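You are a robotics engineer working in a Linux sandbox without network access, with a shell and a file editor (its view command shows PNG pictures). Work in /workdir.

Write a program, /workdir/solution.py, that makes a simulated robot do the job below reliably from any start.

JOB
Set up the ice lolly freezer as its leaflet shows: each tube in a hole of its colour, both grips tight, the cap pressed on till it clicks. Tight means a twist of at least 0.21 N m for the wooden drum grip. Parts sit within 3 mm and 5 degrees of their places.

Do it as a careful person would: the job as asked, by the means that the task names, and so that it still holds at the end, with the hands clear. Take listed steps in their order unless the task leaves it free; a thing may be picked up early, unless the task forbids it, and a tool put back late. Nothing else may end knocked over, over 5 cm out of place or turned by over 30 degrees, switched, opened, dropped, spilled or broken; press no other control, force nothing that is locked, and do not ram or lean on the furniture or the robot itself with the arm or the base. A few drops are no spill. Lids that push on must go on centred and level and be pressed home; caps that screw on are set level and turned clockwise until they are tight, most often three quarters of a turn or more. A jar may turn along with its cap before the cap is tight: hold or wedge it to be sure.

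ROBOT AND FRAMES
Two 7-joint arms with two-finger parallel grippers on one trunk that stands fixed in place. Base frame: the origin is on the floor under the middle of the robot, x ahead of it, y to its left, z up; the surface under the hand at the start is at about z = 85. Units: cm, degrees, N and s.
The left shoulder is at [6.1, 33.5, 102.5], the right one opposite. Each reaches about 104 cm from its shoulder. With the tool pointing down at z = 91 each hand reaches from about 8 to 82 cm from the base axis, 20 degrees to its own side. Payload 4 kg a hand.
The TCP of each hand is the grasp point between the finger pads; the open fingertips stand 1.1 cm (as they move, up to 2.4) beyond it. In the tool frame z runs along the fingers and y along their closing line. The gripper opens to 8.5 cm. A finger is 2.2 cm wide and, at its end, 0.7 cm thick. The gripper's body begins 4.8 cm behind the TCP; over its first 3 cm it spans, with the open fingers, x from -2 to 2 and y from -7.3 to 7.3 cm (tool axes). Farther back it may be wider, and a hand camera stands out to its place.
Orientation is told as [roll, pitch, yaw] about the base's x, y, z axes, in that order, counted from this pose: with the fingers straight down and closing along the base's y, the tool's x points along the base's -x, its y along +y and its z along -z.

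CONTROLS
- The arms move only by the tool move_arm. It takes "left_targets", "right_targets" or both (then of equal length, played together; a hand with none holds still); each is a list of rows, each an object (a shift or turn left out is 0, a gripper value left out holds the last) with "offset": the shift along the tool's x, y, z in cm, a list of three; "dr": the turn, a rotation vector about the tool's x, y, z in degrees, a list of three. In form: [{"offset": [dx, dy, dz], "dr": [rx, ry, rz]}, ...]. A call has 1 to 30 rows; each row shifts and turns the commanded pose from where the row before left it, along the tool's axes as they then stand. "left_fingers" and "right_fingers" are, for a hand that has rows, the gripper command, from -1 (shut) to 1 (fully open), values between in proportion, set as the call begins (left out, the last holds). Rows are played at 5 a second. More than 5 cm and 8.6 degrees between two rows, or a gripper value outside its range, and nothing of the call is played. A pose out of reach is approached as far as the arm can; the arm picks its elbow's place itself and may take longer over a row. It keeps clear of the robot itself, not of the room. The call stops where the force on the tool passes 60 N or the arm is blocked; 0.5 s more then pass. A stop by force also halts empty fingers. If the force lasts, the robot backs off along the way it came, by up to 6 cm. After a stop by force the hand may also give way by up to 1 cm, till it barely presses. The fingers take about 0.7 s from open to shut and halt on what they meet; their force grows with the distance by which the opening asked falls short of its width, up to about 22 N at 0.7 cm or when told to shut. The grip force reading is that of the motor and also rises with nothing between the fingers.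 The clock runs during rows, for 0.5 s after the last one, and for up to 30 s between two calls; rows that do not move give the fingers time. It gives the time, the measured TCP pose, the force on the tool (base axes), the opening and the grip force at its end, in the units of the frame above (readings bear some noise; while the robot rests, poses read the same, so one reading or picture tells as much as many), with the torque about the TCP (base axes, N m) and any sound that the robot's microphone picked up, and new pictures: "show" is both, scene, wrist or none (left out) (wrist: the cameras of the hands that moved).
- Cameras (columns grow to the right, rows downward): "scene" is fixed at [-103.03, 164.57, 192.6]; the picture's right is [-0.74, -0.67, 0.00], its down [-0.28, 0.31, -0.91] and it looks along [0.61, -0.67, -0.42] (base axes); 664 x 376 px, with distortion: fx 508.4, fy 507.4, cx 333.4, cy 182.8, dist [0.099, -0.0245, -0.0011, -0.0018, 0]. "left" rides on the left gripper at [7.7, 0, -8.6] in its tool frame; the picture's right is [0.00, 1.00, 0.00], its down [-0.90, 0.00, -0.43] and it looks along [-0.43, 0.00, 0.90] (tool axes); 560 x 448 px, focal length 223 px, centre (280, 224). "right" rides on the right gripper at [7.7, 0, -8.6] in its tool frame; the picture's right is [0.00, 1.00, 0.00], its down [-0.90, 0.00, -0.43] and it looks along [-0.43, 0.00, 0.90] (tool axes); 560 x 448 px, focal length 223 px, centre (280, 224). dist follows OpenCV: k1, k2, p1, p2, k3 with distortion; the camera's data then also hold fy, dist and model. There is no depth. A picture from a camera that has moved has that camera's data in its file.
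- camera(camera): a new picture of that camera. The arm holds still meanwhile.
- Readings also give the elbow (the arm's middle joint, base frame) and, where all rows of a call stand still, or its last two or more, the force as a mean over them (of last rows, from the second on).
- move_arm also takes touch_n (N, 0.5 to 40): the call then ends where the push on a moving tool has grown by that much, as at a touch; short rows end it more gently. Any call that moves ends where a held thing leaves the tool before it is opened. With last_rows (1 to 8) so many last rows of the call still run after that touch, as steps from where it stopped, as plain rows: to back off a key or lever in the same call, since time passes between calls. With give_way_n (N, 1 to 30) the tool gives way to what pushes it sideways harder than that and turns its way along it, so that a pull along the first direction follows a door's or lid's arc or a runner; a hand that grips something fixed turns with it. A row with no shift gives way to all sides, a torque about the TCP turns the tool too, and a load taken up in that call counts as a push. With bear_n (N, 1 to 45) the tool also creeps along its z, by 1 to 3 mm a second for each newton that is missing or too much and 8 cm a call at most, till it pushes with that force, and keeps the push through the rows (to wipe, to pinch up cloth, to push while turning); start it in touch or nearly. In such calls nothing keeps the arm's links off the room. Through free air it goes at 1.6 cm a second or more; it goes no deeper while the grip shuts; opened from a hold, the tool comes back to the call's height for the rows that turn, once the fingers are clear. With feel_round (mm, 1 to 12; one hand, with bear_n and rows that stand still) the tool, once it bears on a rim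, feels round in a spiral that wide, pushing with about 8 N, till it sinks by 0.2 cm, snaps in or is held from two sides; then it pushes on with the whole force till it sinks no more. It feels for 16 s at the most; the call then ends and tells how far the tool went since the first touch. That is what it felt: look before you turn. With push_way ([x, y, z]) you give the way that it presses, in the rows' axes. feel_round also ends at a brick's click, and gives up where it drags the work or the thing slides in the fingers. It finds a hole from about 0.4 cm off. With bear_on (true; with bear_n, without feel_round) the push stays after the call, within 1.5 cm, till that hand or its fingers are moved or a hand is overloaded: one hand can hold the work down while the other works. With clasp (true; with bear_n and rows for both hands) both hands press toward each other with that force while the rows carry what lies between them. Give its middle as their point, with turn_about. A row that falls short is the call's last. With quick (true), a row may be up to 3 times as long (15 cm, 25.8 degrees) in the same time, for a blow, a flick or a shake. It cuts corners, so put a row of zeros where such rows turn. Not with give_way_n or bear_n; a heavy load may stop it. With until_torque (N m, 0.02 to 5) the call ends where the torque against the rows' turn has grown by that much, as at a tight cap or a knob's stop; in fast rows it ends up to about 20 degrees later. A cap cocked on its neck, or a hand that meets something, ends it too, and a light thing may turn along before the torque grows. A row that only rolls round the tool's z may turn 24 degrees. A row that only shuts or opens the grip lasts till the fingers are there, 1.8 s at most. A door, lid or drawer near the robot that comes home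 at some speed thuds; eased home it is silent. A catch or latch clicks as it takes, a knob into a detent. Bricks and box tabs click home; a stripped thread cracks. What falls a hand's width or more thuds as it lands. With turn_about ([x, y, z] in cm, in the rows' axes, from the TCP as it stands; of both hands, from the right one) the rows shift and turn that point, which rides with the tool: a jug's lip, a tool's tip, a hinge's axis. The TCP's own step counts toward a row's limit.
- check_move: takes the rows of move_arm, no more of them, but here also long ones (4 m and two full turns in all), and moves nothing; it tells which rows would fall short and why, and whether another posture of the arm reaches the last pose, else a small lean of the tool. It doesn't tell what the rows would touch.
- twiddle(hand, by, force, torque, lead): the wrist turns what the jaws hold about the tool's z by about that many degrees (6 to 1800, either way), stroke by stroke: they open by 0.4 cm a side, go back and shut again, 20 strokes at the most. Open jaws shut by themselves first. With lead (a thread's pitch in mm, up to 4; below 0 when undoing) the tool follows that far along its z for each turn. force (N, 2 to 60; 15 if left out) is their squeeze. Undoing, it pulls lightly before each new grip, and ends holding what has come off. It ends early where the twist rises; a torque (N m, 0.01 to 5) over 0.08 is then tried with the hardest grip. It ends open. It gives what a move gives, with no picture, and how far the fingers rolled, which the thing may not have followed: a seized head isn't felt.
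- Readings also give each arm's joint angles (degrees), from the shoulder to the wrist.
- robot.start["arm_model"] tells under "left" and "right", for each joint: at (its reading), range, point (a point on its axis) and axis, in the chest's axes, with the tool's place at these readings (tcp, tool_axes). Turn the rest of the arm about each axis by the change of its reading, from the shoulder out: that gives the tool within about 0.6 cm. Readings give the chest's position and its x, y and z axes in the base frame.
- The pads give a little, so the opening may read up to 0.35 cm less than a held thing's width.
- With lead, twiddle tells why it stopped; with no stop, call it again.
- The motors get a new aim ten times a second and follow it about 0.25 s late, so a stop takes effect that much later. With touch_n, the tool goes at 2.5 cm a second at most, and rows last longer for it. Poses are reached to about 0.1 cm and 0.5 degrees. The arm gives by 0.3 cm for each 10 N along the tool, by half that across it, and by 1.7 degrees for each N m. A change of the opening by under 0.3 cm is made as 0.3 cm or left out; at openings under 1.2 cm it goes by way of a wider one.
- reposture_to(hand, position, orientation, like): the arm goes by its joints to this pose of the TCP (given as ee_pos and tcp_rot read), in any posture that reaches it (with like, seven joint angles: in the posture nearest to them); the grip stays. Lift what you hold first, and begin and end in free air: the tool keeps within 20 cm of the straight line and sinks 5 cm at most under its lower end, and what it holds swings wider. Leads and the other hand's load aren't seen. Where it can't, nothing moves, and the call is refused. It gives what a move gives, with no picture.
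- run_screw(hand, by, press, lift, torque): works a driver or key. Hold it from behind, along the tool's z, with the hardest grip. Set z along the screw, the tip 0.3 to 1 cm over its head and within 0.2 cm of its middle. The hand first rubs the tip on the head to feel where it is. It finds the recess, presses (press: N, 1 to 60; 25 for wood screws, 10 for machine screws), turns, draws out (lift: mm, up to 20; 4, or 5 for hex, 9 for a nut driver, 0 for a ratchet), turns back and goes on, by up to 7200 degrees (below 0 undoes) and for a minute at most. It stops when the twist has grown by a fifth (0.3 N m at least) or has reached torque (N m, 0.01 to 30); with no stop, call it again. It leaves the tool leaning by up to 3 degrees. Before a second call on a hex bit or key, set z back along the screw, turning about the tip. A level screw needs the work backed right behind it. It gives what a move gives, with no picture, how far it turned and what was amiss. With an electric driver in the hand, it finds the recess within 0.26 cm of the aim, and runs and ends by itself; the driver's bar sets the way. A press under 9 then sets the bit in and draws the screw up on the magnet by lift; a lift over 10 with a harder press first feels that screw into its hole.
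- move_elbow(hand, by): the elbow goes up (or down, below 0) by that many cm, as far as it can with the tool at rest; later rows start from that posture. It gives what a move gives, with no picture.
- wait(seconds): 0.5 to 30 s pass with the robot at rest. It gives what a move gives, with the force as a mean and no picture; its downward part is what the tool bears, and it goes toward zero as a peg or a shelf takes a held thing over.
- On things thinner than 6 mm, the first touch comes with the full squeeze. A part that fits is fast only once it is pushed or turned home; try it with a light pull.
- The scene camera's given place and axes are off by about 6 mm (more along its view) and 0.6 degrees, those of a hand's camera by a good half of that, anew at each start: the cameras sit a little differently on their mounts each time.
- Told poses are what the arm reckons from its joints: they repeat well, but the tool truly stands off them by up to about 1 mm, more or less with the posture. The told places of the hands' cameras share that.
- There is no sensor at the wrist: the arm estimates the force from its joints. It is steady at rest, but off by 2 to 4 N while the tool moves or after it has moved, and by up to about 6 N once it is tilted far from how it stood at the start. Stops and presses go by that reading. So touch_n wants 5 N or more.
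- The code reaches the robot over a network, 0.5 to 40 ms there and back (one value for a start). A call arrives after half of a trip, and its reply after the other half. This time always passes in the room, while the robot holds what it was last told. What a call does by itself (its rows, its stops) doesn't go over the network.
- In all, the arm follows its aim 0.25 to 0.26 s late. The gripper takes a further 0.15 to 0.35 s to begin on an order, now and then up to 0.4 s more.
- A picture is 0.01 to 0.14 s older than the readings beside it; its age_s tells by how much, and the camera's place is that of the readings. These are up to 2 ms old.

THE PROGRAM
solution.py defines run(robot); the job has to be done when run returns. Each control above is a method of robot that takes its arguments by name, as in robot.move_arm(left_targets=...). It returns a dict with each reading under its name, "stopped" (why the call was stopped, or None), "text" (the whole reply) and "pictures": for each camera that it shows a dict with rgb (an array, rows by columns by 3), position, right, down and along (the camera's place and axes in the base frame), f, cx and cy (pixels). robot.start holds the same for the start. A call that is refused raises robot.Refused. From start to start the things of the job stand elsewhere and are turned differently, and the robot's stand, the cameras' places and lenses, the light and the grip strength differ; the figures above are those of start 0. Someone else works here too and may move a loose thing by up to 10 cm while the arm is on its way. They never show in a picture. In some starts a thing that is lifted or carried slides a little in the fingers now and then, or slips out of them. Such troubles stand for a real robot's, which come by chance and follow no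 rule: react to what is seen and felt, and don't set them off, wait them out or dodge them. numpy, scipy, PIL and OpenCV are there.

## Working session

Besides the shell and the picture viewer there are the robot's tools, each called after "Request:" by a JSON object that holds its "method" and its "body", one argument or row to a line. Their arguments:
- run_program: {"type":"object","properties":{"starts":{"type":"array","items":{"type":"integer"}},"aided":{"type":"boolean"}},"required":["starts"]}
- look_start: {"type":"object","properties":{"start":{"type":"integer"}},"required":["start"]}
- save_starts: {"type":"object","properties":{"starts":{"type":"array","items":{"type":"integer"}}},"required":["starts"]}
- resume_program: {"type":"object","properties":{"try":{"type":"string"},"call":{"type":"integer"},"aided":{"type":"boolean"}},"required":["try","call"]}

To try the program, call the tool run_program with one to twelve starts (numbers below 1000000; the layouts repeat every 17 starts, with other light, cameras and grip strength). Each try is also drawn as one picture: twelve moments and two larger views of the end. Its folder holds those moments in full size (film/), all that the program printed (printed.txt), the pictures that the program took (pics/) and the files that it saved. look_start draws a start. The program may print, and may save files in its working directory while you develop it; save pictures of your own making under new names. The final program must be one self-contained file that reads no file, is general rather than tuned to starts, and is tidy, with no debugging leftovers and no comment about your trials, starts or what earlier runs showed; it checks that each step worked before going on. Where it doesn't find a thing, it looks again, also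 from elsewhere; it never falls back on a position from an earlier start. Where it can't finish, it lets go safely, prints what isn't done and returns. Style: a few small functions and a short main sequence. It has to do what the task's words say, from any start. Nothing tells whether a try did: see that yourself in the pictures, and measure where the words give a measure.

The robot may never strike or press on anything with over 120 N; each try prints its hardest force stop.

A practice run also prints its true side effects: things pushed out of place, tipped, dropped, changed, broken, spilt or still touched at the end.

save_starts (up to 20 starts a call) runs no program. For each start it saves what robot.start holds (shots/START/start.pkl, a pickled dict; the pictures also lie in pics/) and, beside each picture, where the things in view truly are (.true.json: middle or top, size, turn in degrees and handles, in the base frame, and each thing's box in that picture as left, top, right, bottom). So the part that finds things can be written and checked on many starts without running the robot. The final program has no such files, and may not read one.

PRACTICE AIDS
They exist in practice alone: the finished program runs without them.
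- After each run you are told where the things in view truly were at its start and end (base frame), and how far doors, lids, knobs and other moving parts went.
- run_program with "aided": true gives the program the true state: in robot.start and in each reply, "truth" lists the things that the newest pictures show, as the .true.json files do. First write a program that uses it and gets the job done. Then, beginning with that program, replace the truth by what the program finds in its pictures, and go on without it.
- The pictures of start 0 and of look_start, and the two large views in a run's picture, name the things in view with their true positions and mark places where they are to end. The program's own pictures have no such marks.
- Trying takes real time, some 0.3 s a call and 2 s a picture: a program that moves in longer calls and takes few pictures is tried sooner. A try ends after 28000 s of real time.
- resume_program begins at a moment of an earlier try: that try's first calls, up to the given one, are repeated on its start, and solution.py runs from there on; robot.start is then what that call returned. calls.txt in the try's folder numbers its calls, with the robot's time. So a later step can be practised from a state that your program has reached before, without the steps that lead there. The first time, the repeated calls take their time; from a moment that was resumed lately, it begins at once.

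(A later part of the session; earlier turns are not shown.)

```bash
cd /workdir && ls && cat tr.sh dl.sh seg.sh && wc -l src/*.py
```

```text
__pycache__
b1.py
b10.py
b11.py
b2.py
b3.py
b4.py
b5.py
b6.py
b7.py
b8.py
b9.py
bak
base.py
base1.txt
base2.txt
build.sh
build_drops.sh
c1.py
c2.py
c3.py
c4.py
cal0.py
cal1.py
calL0.pkl
calR0.pkl
cases.py
dev.py
dl.sh
drops.py
e21.py
e22.py
e23.py
e24.py
e25.py
e26.py
e27.py
e28.py
e29.py
e30.py
e31.py
e32.py
e33.py
e34.py
e35.py
e36.py
e37.py
ed.py
endf.py
endv.py
f1.txt
f2.txt
fake.py
fake2.py
final_023.py
final_027.py
g57.pkl
geo.py
hooks.py
lg.sh
light.pkl
lv.py
m1.py
m2.py
m3.py
m4.py
m5.py
mm.py
mont.py
n1.txt
n2.txt
o1
o1.png
o2
p1.txt
p2.txt
pics
raw.py
resume.py
runs
seg.sh
sh.sh
shots
solution.py
src
src_020
src_023
src_024
src_025
src_026
src_028
start0
survey.py
sv
t1.py
t10.py
t11.py
t12.py
t13.py
t14.py
t15.py
t16.py
t17.py
t18.py
t19.py
t2.py
t20.py
t21.py
t22.py
t23.py
t24.py
t25.py
t3.py
t4.py
t5.py
t6.py
t6.sh
t7.py
t8.py
t9.py
tr.sh
u1.py
u10.py
u11.py
u2.py
u3.py
u4.py
u5.py
u6.py
u7.py
u8.py
u9.py
v
why.py
#!/bin/bash
for d in /workdir/runs/$1_start*; do echo "== ${d##*start}: $(grep -E "^Trouble|REFUSED|Error|Not done|set up|make_room|set_aside" $d/printed.txt | sed -E 's/^Trouble: (the )?//; s/^\[[0-9]+\] //' | cut -c1-60 | uniq -c | sed -E 's/^ +1 //; s/^ +//' | head -${2:-12} | tr '\n' ';')"; done
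#!/bin/bash
# dl.sh RUN t0 t1 : troubles and truth between two times
awk -v a=$2 -v b=$3 '/^\[[0-9]+\]/{t=substr($1,2)+0} t>=a&&t<=b' runs/$1/printed.txt | grep "CLOSER\|look_closer\|DROP\|GAVE\|Trouble\|TRUTH\|LOOSE\|plan ->\|make_room\|set_aside" | grep -v "\[\]$\|is not in its place" | sed "s/np.float64//g; s/  */ /g; s/Trouble: /!/" | cut -c1-${4:-150}
#!/bin/bash
awk -v a=$2 -v b=$3 '/^\[[0-9]+\]/{t=substr($1,2)+0} t>=a&&t<=b' runs/$1/printed.txt | grep -v "^        " | sed -E 's/ +/ /g; s/move_//' | cut -c1-${4:-170}
   73 src/a_geometry.py
  121 src/b_parts.py
  327 src/c_vision.py
  246 src/d_arm.py
  299 src/e_handling.py
  375 src/f_job.py
 1441 total
```

```bash
cd /workdir && ./tr.sh 034 | cut -c1-220 | head -120
```

```text
== 139: red tube does not go in;The freezer is set up.;
== 215: grip has left the fingers;grip is not in its place;3 make_room ;next part is not in sight and in reach;grip is not in its place;make_room ;next part is not in sight and in reach;grip is not in its place;make_room
== 253: plate has left the fingers;plate is not in its place;The freezer is set up.;
== 255: red tube has left the fingers;red tube is not in its place;The freezer is set up.;
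== 257: The freezer is set up.;
== 281: The freezer is set up.;
== 282: The freezer is set up.;
== 287: The freezer is set up.;
== 288: green tube has left the fingers;green tube is not in its place;The freezer is set up.;
== 302: The freezer is set up.;
== 311: The freezer is set up.;
== 315: The freezer is set up.;
```

```bash
cd /workdir && cat src/a_geometry.py src/b_parts.py src/c_vision.py
```

```text
"""Set up the ice lolly freezer in the order of its leaflet.

Plate onto the studs, both grips screwed tight, salt basket, cap, red, green and orange tubes,
stick cup. Every part is found by fitting its outline to pictures from the hand cameras.
Lengths are in cm; a pose is a 4 x 4 matrix in the base frame.
"""
from contextlib import contextmanager, suppress
from dataclasses import dataclass, replace
from functools import cache, partial
from itertools import product

import cv2
import numpy as np
from scipy.spatial.transform import Rotation

X, Y, UP = np.eye(3)
DOWN = np.diag([-1.0, 1.0, -1.0])     # the tool's axes at roll = pitch = yaw = 0


class Trouble(Exception):
    """A step did not go as it should."""


# ------------------------------------------------------------------ geometry

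def unit(v):
    return v / (norm(v, keepdims=True) + 1e-12)


def dot(a, b):
    return (a * b).sum(-1)


def pose(place=(0, 0, 0), axes=np.eye(3)):
    place = np.asarray(place, float)
    result = np.zeros(np.broadcast_shapes(place.shape[:-1], axes.shape[:-2]) + (4, 4))
    result[..., :3, :3], result[..., :3, 3], result[..., 3, 3] = axes, place, 1
    return result


def frame(place, z, x):
    """The pose with this z axis and with its x axis as near to x as can be."""
    z = unit(np.asarray(z, float))
    y = unit(np.cross(z, x))
    return pose(place, np.stack(np.broadcast_arrays(np.cross(y, z), y, z), -1))


def turn(axis, degrees):
    return pose(axes=Rotation.from_rotvec(np.multiply.outer(degrees, axis), degrees=True).as_matrix())


def heading(degrees):
    a = np.radians(degrees)
    return np.stack([np.cos(a), np.sin(a), 0 * a], -1)


def apply(poses, points):
    return points @ np.swapaxes(poses[..., :3, :3], -1, -2) + poses[..., None, :3, 3]


def nudge(step):
    """The pose of a small shift and rotation vector."""
    return pose(step[:3], Rotation.from_rotvec(step[3:]).as_matrix())


def strides(path):
    """The shifts and rotation vectors from each pose of a path to the next, in that pose's axes."""
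    steps = inverse(path[:-1]) @ path[1:]
    return steps[:, :3, 3], Rotation.from_matrix(steps[:, :3, :3]).as_rotvec(degrees=True)


inverse, norm = np.linalg.inv, partial(np.linalg.norm, axis=-1)


# ------------------------------------------------------------------ the parts

STANCES = STANDS, LIES, UPTURNED = 1, 0, -1


@dataclass(frozen=True, eq=False)
class Kind:
    """A part's shape, with z along its axis."""
    name: str
    profile: tuple = ()       # (height, radius) corners of its turned body, from the foot up
    colour: str = None
    painted: float = 0        # the body is bare steel up to this height
    lines: tuple = ()         # edges seen from above: (points, outward normals, colour within)
    extras: tuple = ()        # further blocks that it fills, see blocks
    lift: float = 0           # the height of its origin as it stands
    tips: tuple = ()          # heights that the fingertips may reach down to, taking it by its head
    tilts: tuple = (0,)       # the angles of its axis from upright at which it rests on a flat floor
    waists: tuple = ()        # heights at which it may be taken from the side, leaving its head free
    napes: tuple = ()         # and those that leave only its foot free

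    @property
    def length(self):
        return max((s for s, _ in self.profile), default=0)

    @property
    def girth(self):
        return max((r for _, r in self.profile), default=1)

    def radius(self, height):
        return np.interp(height, *zip(*self.profile))

    @property
    def blocks(self):
        """Upright boxes with round corners: x, y, bottom, top, half length, half width, added radius."""
        pairs = zip(self.profile, self.profile[1:])
        return [(0, 0, s0, s1, 0, 0, max(r0, r1)) for (s0, r0), (s1, r1) in pairs if s1 > s0] + [*self.extras]


@dataclass(eq=False)
class Thing:
    kind: Kind
    pose: np.ndarray
    score: float = 0          # how well the pictures bore it out
    sunk: float = -np.inf     # it is hidden up to this height

    def point(self, height):
        return self.pose[:3, 3] + height * self.pose[:3, 2]

    @property
    def middle(self):
        return self.point(self.kind.length / 2)

    @property
    def stance(self):
        return round(self.pose[2, 2])

    @property
    def lying(self):
        return self.stance == LIES

    @property
    def leaning(self):
        return abs(self.pose[2, 2]) < 0.999


def ring(centre, radius, colour=None, arc=(0, 360), count=36):
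    """A level circle; with a radius below 0 the colour lies outside it."""
    normals = heading(np.linspace(*arc, count, endpoint=False))
    return np.asarray(centre) + radius * normals, normals, colour


def edges(start, end, normal):
    """A straight edge and its twin across the middle."""
    return [(side * np.linspace(start, end, 12), side * np.tile(normal, (12, 1)), None) for side in (1, -1)]


TABLE_TOP, BOARD_TOP, RACK_TOP, PLATE_TOP = 85, 85.8, 90.4, 98.6
HOLE_ANGLES = 15 + 30 * np.arange(12)
HOLES = list(zip(7.3 * heading(HOLE_ANGLES), ['red', 'green', 'orange', 'orange', 'green', 'red'] * 2))
RACK_HOLES = [np.array([x, y, 0]) for x in (-5, 0, 5) for y in (-7.5, -2.5, 2.5, 7.5)]
STUD_TOPS = [np.array([x, 0, 1.4]) for x in (13, -13)]             # in the plate's axes
HOLDER_TOPS = [12.5 * heading(a) - 6.2 * UP for a in (-45, 135)]   # likewise; it is at one of them

TABLE = Kind('table', extras=((50, 0, 75, TABLE_TOP, 35, 150, 0),))
TRUNK = Kind('trunk', extras=((-10, 0, 75, 170, 0, 0, 9.5), *((6.1, y, 75, 110, 0, 0, 5.5) for y in (33.5, -33.5))))
UPPER = Kind('upper arm', extras=((0, 0, 0, 35, 0, 0, 5.5),))
BOARD = (6, 28, -5.4, -4.6, 17, 40, 0)       # blocks in the rack's axes: the board that it stands on,
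BACKDROP = (47, 28, -5.4, 15, 15, 80, 0)     # and the leaflet and all else behind that
RACK = Kind('rack', lift=4.6,
            lines=(*(ring(hole, 1.2, count=12) for hole in RACK_HOLES),
                   *edges((7.5, -9, 0), (7.5, 9, 0), X), *edges((-7, 10, 0), (7, 10, 0), Y)),
            extras=((0, 0, -4.6, 0, 7.5, 10, 0), BOARD, BACKDROP,
                    (12.5, 6.5, -4.6, -3, 0, 0, 0.35), (12.5, 0.5, -4.6, -3, 0, 0, 0.35)))   # and pegs
DRUM = Kind('drum', lift=12.4,
            lines=(ring((0, 0, 0), 10.1, count=72), *edges((10.8, 1.6, 0), (14.3, 1.6, 0), Y),
                   *edges((10.8, -1.6, 0), (14.3, -1.6, 0), -Y), *edges((14.6, -1.3, 0), (14.6, 1.3, 0), X)),
            extras=((0, 0, -12.4, 0, 0, 0, 10.2), (0, 0, -0.5, 0, 14.6, 1.6, 0),
                    *((x, 0, 0, 1.8, 0, 0, 0.4) for x, _, _ in STUD_TOPS),
                    *((x, y, -12.4, -5.9, 0, 0, 2.45) for x, y, _ in HOLDER_TOPS)))
STUD = Kind('stud', lines=(ring((0, 0, 0), 0.32, 'white', count=24),))
NECK = Kind('neck', lines=(ring((0, 0, 0), -1.75, 'white'),))
HOLDER = Kind('holder', lines=(ring((0, 0, 0), 2.45, 'white'), ring((0, 0, 0), -2.05, 'white')))
PLATE = Kind('plate', ((0, 0), (0, 2.5), (2, 2.5), (2, 0)), lift=0.3, tips=(0.35,),
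             lines=tuple(ring(hole, 1.74, colour + ' ring', (angle + 40, angle + 340), 15)
                         for (hole, colour), angle in zip(HOLES, HOLE_ANGLES)),
             extras=((0, 0, -0.3, 0, 0, 0, 10.3), (0, 0, -0.3, 0, 13, 0, 1.5)))
GRIP = Kind('grip', ((0, 0), (0, 1.15), (1.25, 1.15), (2.5, 1.31), (4, 1.4), (6.9, 1.4), (7.4, 1.28),
                     (7.78, 1), (7.95, 0.6), (7.95, 0)), 'brown', 1.25,
            tips=(4.8, 5.5), tilts=(0, 90), waists=(2.6, 3.2, 4.2), napes=(5.2, 6.3))
BASKET = Kind('basket', ((0, 0), (0, 1.45), (0.6, 1.9), (6.1, 1.9), (6.1, 2.5), (6.4, 2.5), (6.4, 1.9),
                         (7.7, 1.9), (7.7, 0)), 'white', lines=(ring((0, 0, 7.7), -1.75, 'white'),),
              tips=(6.55,), tilts=(0, 83.8, 180), waists=(3.2, 2.2), napes=(4.5, 7.6))
CAP = Kind('cap', ((0, 0), (0, 2.35), (1.68, 2.35), (1.68, 0)), 'blue', tips=(0.45,), tilts=(0, 90, 180))
CUP = Kind('cup', ((0, 0), (0, 1.9), (6.5, 1.9), (6.5, 0)), 'yellow', tips=(5.1,),
           extras=((0, 0, 6.5, 11, 0, 0, 1.5),), tilts=(0, 90), waists=(2, 1.3), napes=(3.6, 5.2))
TUBES = [Kind(colour + ' tube', ((0, 0), (0, 0.65), (0.3, 0.9), (0.9, 1.1), (8.4, 1.1), (8.4, 1.5), (8.7, 1.5),
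                                 (8.7, 1.2), (11, 1.2), (11, 0)), colour, 8.4, (ring((0, 0, 11), 1, 'dark'),),
              tips=(9,), tilts=(0, 86.9), waists=(5.5, 4, 2.5), napes=(6.7, 10.2))
         for colour in ('red', 'green', 'orange')]


# ------------------------------------------------------------------ seeing

HUES = {'red': (3, 11), 'orange': (24, 6), 'green': (120, 45), 'brown': (21, 5), 'yellow': (46, 8), 'blue': (208, 25),
        'red ring': (-3, 7), 'orange ring': (21, 7), 'green ring': (120, 45)}       # degrees: middle and spread


def likeness(rgb, colour):
    """How well pixels match a part's colour, from 0 to 1."""
    hue, saturation, value = np.moveaxis(cv2.cvtColor(rgb.clip(0, 1), cv2.COLOR_RGB2HSV), -1, 0)
    if colour == 'dark':
        return np.clip((0.55 - value) / 0.25, 0, 1)
    if colour in ('white', 'steel'):
        return np.clip((0.42 - saturation) / 0.15, 0, 1) * np.clip(value / 0.15 - 1, colour == 'steel', 1)
    middle, spread = HUES[colour]
    off = (hue - middle + 180) % 360 - 180
    return np.exp(-0.5 * (off / spread) ** 2) * np.clip(saturation / 0.1 - 1, 0, 1) * np.clip(value / 0.06 - 1, 0, 1)


def balanced(rgb, casts):
    """A picture with its greys made grey. casts gathers the tint of the palest pixels in one camera's pictures."""
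    def tint(pixels):
        return np.median(pixels / pixels.mean(1, keepdims=True), 0)

    def paleness(pixels):
        return pixels.min(1) / pixels.max(1)

    lit = rgb[(rgb.max(-1) > 0.27) & (rgb.max(-1) < 0.96)]
    if len(lit) < 500:
        return rgb
    casts.append(tint(lit[paleness(lit) >= np.percentile(paleness(lit), 70)]))
    cast = np.median(casts, 0)
    grey = lit[paleness(lit / cast) > 0.75]
    return rgb / (tint(grey) if len(grey) > 500 else cast)


class Picture:
    """A white-balanced picture of a hand camera, with the camera's pose."""

    def __init__(self, raw, mount, opening, casts):
        self.told = pose(raw['position'], np.stack([raw['right'], raw['down'], raw['along']], -1))
        self.focus, self.centre = raw['f'], np.array([raw['cx'], raw['cy']])
        self.mount = mount            # the camera's correction, shared by all its pictures
        self.opening = opening
        self.rgb = balanced(raw['rgb'].astype(np.float32) / 255, casts)

    @property
    def pose(self):
        return self.told @ self.mount

    @property
    def eye(self):
        return self.pose[:3, 3]

    def project(self, points):
        camera = self.pose
        local = (points - camera[:3, 3]) @ camera[:3, :3]
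        return self.centre + self.focus * local[..., :2] / np.maximum(local[..., 2:], 1e-3)

    def shows(self, points):
        """Whether points lie in the picture and not behind the fingers."""
        u, v = np.moveaxis((self.project(points) - self.centre) / self.focus, -1, 0)
        depth = (points - self.eye) @ self.pose[:3, 2]
        between = (v < 0.7) & (abs(u) * np.minimum(depth, 13.7) < self.opening / 2 + 0.35)
        return (abs(u) < 1.23) & (v > -0.98) & ((v < 0.1) | between)

    def sample(self, pixels):
        return cv2.remap(self.rgb, pixels.astype(np.float32), None, cv2.INTER_CUBIC)


def silhouette(kind, eye):
    """Points, tangents and normals of the turned body's outline as seen from eye, in its own axes."""
    corners = np.array(kind.profile, float)
    knots = np.vstack([np.linspace(a, b, int(abs(b - a)[0] / 0.25) + 1, endpoint=False)
                       for a, b in zip(corners, corners[1:])] + [corners[-1]])
    out = heading(np.arange(0, 360, 7.5))
    grid = knots[:, :1, None] * UP + knots[:, 1:, None] * out
    along, around = unit(np.diff(grid, axis=0)), np.cross(UP, out) + 0 * grid[1:]
    normals, middles = np.cross(around, along), (grid[1:] + grid[:-1]) / 2
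    facing = dot(normals, eye - middles)
    side = (facing > 0) & ((np.roll(facing, 1, 1) <= 0) | (np.roll(facing, -1, 1) <= 0))
    rim = (facing[1:] > 0) != (facing[:-1] > 0)
    points = np.vstack([middles[side], grid[1:-1][rim]])
    rays = eye - points
    sticks = [np.linspace((low, r), (high, 0.6 * r), 8) for _, _, low, high, _, _, r in kind.extras]
    knots = np.vstack([knots, *sticks])
    reach = (knots[:, :1] - points[:, 2]) / (rays[:, 2] + 1e-9)
    passing = norm(points[:, :2] + reach[..., None] * rays[:, :2])
    alike = (knots[:, :1] >= kind.painted) == (points[:, 2] >= kind.painted)      # no edge shows against these
    seen = ~(((reach > 0) | alike) & (passing < knots[:, 1:] - 0.03)).any(0)
    return (points[seen], np.vstack([along[side], around[1:][rim]])[seen],
            np.vstack([normals[side], (normals[1:] + normals[:-1])[rim]])[seen])


def outline(thing, eye):
    """Points, tangents, outward normals and colours of the edges that should show from eye."""
    kind, eye = thing.kind, apply(inverse(thing.pose), eye[None])[0]
    parts = [(points, np.cross(UP, normals), normals, np.full(len(points), colour))
             for points, normals, colour in kind.lines if not kind.colour or unit(eye - points[0])[2] > 0.4]
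    if kind.colour:
        points, tangents, normals = silhouette(kind, eye)
        parts.append((points, tangents, normals, np.where(points[:, 2] >= kind.painted, kind.colour, None)))
    points, tangents, normals, colours = map(np.concatenate, zip(*parts))
    points, tangents, normals, colours = (a[points[:, 2] >= thing.sunk] for a in (points, tangents, normals, colours))
    axes = thing.pose[:3, :3].T
    return apply(thing.pose, points), tangents @ axes, normals @ axes, colours


def evidence(thing, picture, reach):
    """For each outline point: the picture's normal there, the offset of the best edge and its weight."""
    points, tangents, normals, colours = outline(thing, picture.eye)
    pixels = picture.project(points)
    shown = picture.shows(points)
    if shown.sum() < max(len(points) / 2, 8):
        return None
    points, tangents, normals, colours, pixels = (a[shown] for a in (points, tangents, normals, colours, pixels))
    along = unit(picture.project(points + 0.01 * tangents) - pixels)
    across = along[:, ::-1] * [1, -1]
    across *= np.sign(dot(across, picture.project(points + 0.01 * normals) - pixels))[:, None]
    width = max(0.9, reach * picture.focus / norm(points - picture.eye).mean())
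    steps = 0.5 * np.arange(-int(4 * width) - 5, int(4 * width) + 6)
    line = pixels[:, None] + steps[:, None] * across[:, None]
    left, right = picture.sample(line + 0.7 * along[:, None]), picture.sample(line - 0.7 * along[:, None])
    strip = (left + right) / 2
    jump = norm(strip[:, 5:-3] - strip[:, 3:-5])
    skew = norm(left - right)[:, 4:-4]
    weight = jump ** 2 / (jump ** 2 + 2 * skew ** 2 + 0.03 ** 2 + (0.25 * jump.max(1, keepdims=True)) ** 2)
    for colour in set(colours) - {None}:
        like = likeness(strip[colours == colour], colour)
        within = np.maximum(like, np.pad(like, ((0, 0), (3, 0)), 'edge')[:, :-3])
        weight[colours == colour] *= (0.1 + 0.9 * within[:, :-8]) * (1 - 0.4 * like[:, 8:])
    before, middle, after = jump[:, :-2], jump[:, 1:-1], jump[:, 2:]
    offset = steps[5:-5] + 0.25 * (after - before) / np.maximum(2 * middle - before - after, 1e-6)
    weight = weight[:, 1:-1] * ((middle >= before) & (middle > after)) * np.exp(-0.5 * (offset / width) ** 2)
    best = np.arange(len(points)), weight.argmax(1)
    return points, across, offset[best] * (weight[best] > 0), weight[best]


def markings(thing, picture):
    """How well a thing shows its colour and, if it lies, the paint or sticks that tell its head, from 0 to 1."""
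    kind, axis = thing.kind, thing.pose[:3, 2]
    across = unit(np.cross(picture.eye - thing.middle, axis))
    match = 0.4 if kind in TUBES and sleeve_colour(thing, picture) != kind.colour else 1
    if thing.lying and kind.extras:
        heights = kind.length + np.linspace(1, 3.5, 6)[:, None, None]
        rgb = picture.sample(picture.project(thing.point(heights) + np.linspace(-1.8, 1.8, 19)[:, None] * across))
        match = min(1, 0.3 + 6 * norm(np.diff(rgb.mean(0), axis=0)).mean())
    elif thing.lying and kind.painted:
        for colour, low, high in (('steel', 0, kind.painted), (kind.colour, kind.painted, kind.length)):
            heights = np.linspace(low + 0.4, high - 0.4, 12)[None, :, None]
            points = thing.point(heights) + kind.radius(heights) * np.cross(axis, across)
            match *= min(1, 0.2 + 1.6 * likeness(picture.sample(picture.project(points)), colour).mean())
    return match


def sleeve_colour(tube, picture):
    """The colour that a tube's sleeve shows. Faces that are lit from above look redder."""
    axis = tube.pose[:3, 2]
    across = unit(np.cross(picture.eye - tube.middle, axis))
    arc = 1.2 * heading(np.linspace(-40, 40, 5))[:, :2] @ [np.cross(axis, across), across]
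    rgb = picture.sample(picture.project(tube.point(np.linspace(9.1, 10.6, 6)[:, None, None]) + arc))
    hue = np.median((cv2.cvtColor(rgb.clip(0, 1), cv2.COLOR_RGB2HSV)[..., 0] + 90) % 360 - 90)
    return 'red' if hue < 11 + 6 * axis[2] ** 2 else 'orange' if hue < 55 else 'green'


def support(thing, pictures, reach=0):
    """How well the better half of the pictures bear out the thing's outline, from 0 to 1."""
    scores = []
    for picture in pictures:
        if found := evidence(thing, picture, reach):
            _, across, _, weight = found
            sides = np.clip(across @ heading(np.arange(0, 360, 60))[:, :2].T, 0, 1) ** 4 + 1e-3
            scores.append(np.exp(np.log(weight @ sides / sides.sum(0) + 0.02).mean()) * markings(thing, picture))
    scores.sort(reverse=True)
    count = max(min(len(pictures), 2), (len(scores) + 1) // 2)
    return sum(scores[:count]) / count


def fit(thing, pictures, spread, axes=np.eye(3), reaches=(0.4, 0.3, 0.2, 0.1, 0, 0)):
    """Move the thing onto its edges in the pictures.

    spread tells how far it may be off: three shifts and three turns (rad) about the given axes,
    and, where the camera's mount is to be found too, six more for that.
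    """
    spread = np.r_[spread, np.zeros(12 - len(spread))]
    thing, total = replace(thing), np.zeros(12)
    for reach in reaches:
        pivot = pose(thing.middle, axes)
        normal, pull = np.eye(12), -total
        for picture in pictures:
            if not (found := evidence(thing, picture, reach)):
                continue
            points, across, offset, weight = found
            moves = []
            for about, sign in ((pivot, 1), (picture.pose, -1)):
                moves += [sign * axis + 0 * points for axis in about[:3, :3].T]
                moves += [sign * np.cross(axis, points - about[:3, 3]) for axis in about[:3, :3].T]
            slope = dot(picture.project(points + 1e-3 * np.array(moves)) - picture.project(points), across).T
            slope *= 1e3 * spread
            normal += slope.T * weight @ slope
            pull += slope.T * weight @ offset
        step = np.linalg.solve(normal, pull)
        total += step
        thing.pose = pivot @ nudge((step * spread)[:6]) @ inverse(pivot) @ thing.pose
        pictures[0].mount[:] = pictures[0].mount @ nudge((step * spread)[6:])
    thing.score = support(thing, pictures)
    return thing


def doubled(vectors):
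    """Plane vectors with their angle doubled, so that opposite ones agree."""
    x, y = vectors[..., 0], vectors[..., 1]
    return np.stack([x * x - y * y, 2 * x * y], -1)


def level_maps(pictures, grid, colours):
    """What the pictures show on a level grid of points: the edges' direction, and each colour."""
    total, count = 0, 0
    for picture in pictures:
        rgb, shown = picture.sample(picture.project(grid)), picture.shows(grid)[..., None]
        slopes = np.stack(np.gradient(rgb, axis=(0, 1)), -1)
        edges = doubled(slopes).sum(2) / ((slopes ** 2).sum((2, 3))[..., None] + 0.035 ** 2)
        total += shown * np.dstack([edges] + [likeness(rgb, colour) for colour in colours])
        count += shown
    return (total / np.maximum(count, 1.5)).astype(np.float32)


def resting(kind, floor, tilt):
    """A thing over the origin that rests at a tilt on a floor of that height."""
    cos, sin, _ = heading(tilt)
    lowest = min((s * cos - r * sin for s, r in kind.profile), default=0) - kind.lift
    return Thing(kind, pose((-sin * kind.length / 2, 0, floor - lowest)) @ turn(Y, tilt))


def rests(kinds, floors=(TABLE_TOP, BOARD_TOP)):
    return [(kind, floor, tilt) for kind, floor in product(kinds, floors) for tilt in kind.tilts]


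def landings(kind):
    """The other ways in which a part may come to rest if it falls: on the rack, on the plate, or propped up."""
    floors = (TABLE_TOP + BOARD_TOP) / 2, (BOARD_TOP + RACK_TOP) / 2
    return rests([kind], (RACK_TOP, PLATE_TOP)) + list(product([kind], floors, range(15, 180, 15)))


def guesses(model, pictures, area, count, cell=0.18):
    """The shifts and turns of a resting thing, within an area (two corners), that the pictures are most like."""
    kind, rest = model.kind, model.pose
    points, _, normals, colours = outline(model, rest[:3, 3] + 1e3 * UP + 1e-3)
    level = model.middle[2] if model.lying else points[:, 2].max()
    near = abs(points[:, 2] - level) < 1.6
    points, normals, colours = points[near, :2], unit(normals[near, :2]), colours[near]
    names, size = sorted(set(colours) - {None}), norm(points).max()
    half = int(size / cell) + 5
    x, y = (np.arange(low - half * cell, high + half * cell, cell) for low, high in zip(*area))
    maps = level_maps(pictures, np.stack(np.meshgrid(x, y, level, indexing='ij'), -1)[:, :, 0], names)

    def match(channels, places, values):
        stamp = np.zeros((2 * half + 1, 2 * half + 1, values.shape[1]), np.float32)
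        np.add.at(stamp, tuple(np.round(places / cell + half).astype(int).T), values)
        return cv2.matchTemplate(channels, cv2.GaussianBlur(stamp, (0, 0), 0.7), cv2.TM_CCORR)

    yaws, responses = np.arange(0, 360, 45 / size) if size > 3 or model.leaning else [0], []
    for yaw in yaws:
        p, n = (a @ turn(UP, yaw)[:2, :2].T for a in (points, normals))
        responses.append(match(maps[..., :2], p, doubled(n) / len(p)))
        if names:
            paint = (colours[:, None] == names) / (colours != None).sum()
            contrast = match(maps[..., 2:], np.vstack([p - 0.4 * n, p + 0.5 * n]), np.vstack([paint, -paint]))
            responses[-1] *= 0.2 + contrast.clip(0, 0.5)
    best, which = np.max(responses, 0), np.argmax(responses, 0)
    peaks = sorted(np.argwhere(best == cv2.dilate(best, np.ones((11, 11)))), key=lambda at: -best[tuple(at)])
    return [Thing(kind, pose((x[i + half], y[j + half], 0)) @ turn(UP, yaws[which[i, j]]) @ rest, best[i, j])
            for i, j in peaks[:count]]


STANDING, LYING = (1, 1, 0.5, 0, 0, 0.1), (1, 1, 0.5, 0.03, 0.03, 0.2)       # spreads for fit
PROPPED = (1, 1, 0.5, 0.2, 0.2, 0.2)
MOUNT = (0.3, 0.3, 0.4, 0.006, 0.006, 0.006)
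FROM_AFAR = (0.7, 0.5, 0.3, 0.2, 0.1, 0, 0)       # reaches for a fit that starts far off
SURE, LIKELY = 0.33, 0.25        # scores to act on: for a thing that is searched for, and one that is expected
CERTAIN, FAINT = 0.42, 0.16      # over the one a thing needs no closer look; under the other it is not there


def end_matches(cap, pictures):
    """In what share of the pictures the cap's end looks as it should: the top plain, the open end shaded."""
    disc, votes = np.linspace(0.3, 1.8, 6)[:, None, None] * heading(np.arange(0, 360, 30)), [0.5]
    for picture in pictures:
        facing = unit(picture.eye - cap.middle) @ cap.pose[:3, 2]
        face = apply(cap.pose, disc + CAP.length * (facing > 0) * UP)
        if abs(facing) > 0.3 and picture.shows(face).all():
            shade = picture.sample(picture.project(face)).sum(-1)
            votes.append((shade.std() < 0.1 * shade.mean()) == (facing > 0))
    return np.mean(votes)


def find(candidates, pictures, area, count=14, least=SURE):
    """The things in an area, the surest first. candidates: triples of a kind, a floor and a tilt."""
    found = []
    for kind, floor, tilt in candidates:
        propped = tilt not in kind.tilts
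        spread = PROPPED if propped else LYING if tilt % 180 else STANDING
        for guess in guesses(resting(kind, floor, tilt), pictures, area, 6 if propped else count):
            flipped = pose(guess.middle) @ turn(UP, 180) @ pose(-guess.middle) @ guess.pose
            for start in [guess] + guess.lying * [replace(guess, pose=flipped)]:
                if support(start, pictures, 0.3) > 0.7 * least:
                    thing = fit(fit(start, pictures, spread) if propped else start, pictures, spread)
                    thing.score *= (1 + end_matches(thing, pictures)) / 2 if kind is CAP else 1
                    thing.score *= 0.85 if propped else 1
                    rise = abs(thing.middle - start.middle)[2]
                    if thing.score > least and rise < (1.2 if propped else 0.7 if kind.colour else 2):
                        found.append(thing)
    return distinct(found)


def overlap(one, other):
    """Whether the axes of two things run so near each other that only one of them can be real."""
    a, b = (thing.point(np.linspace(1, thing.kind.length - 1, 12)[:, None]) for thing in (one, other))
    return norm(a[:, None] - b).min() < 0.6 * (one.kind.girth + other.kind.girth)


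def distinct(things):
    """The things, the surest first, but for those that overlap a surer one."""
    kept = []
    for thing in sorted(things, key=lambda thing: -thing.score):
        if not any(overlap(thing, other) for other in kept):
            kept.append(thing)
    return kept
```

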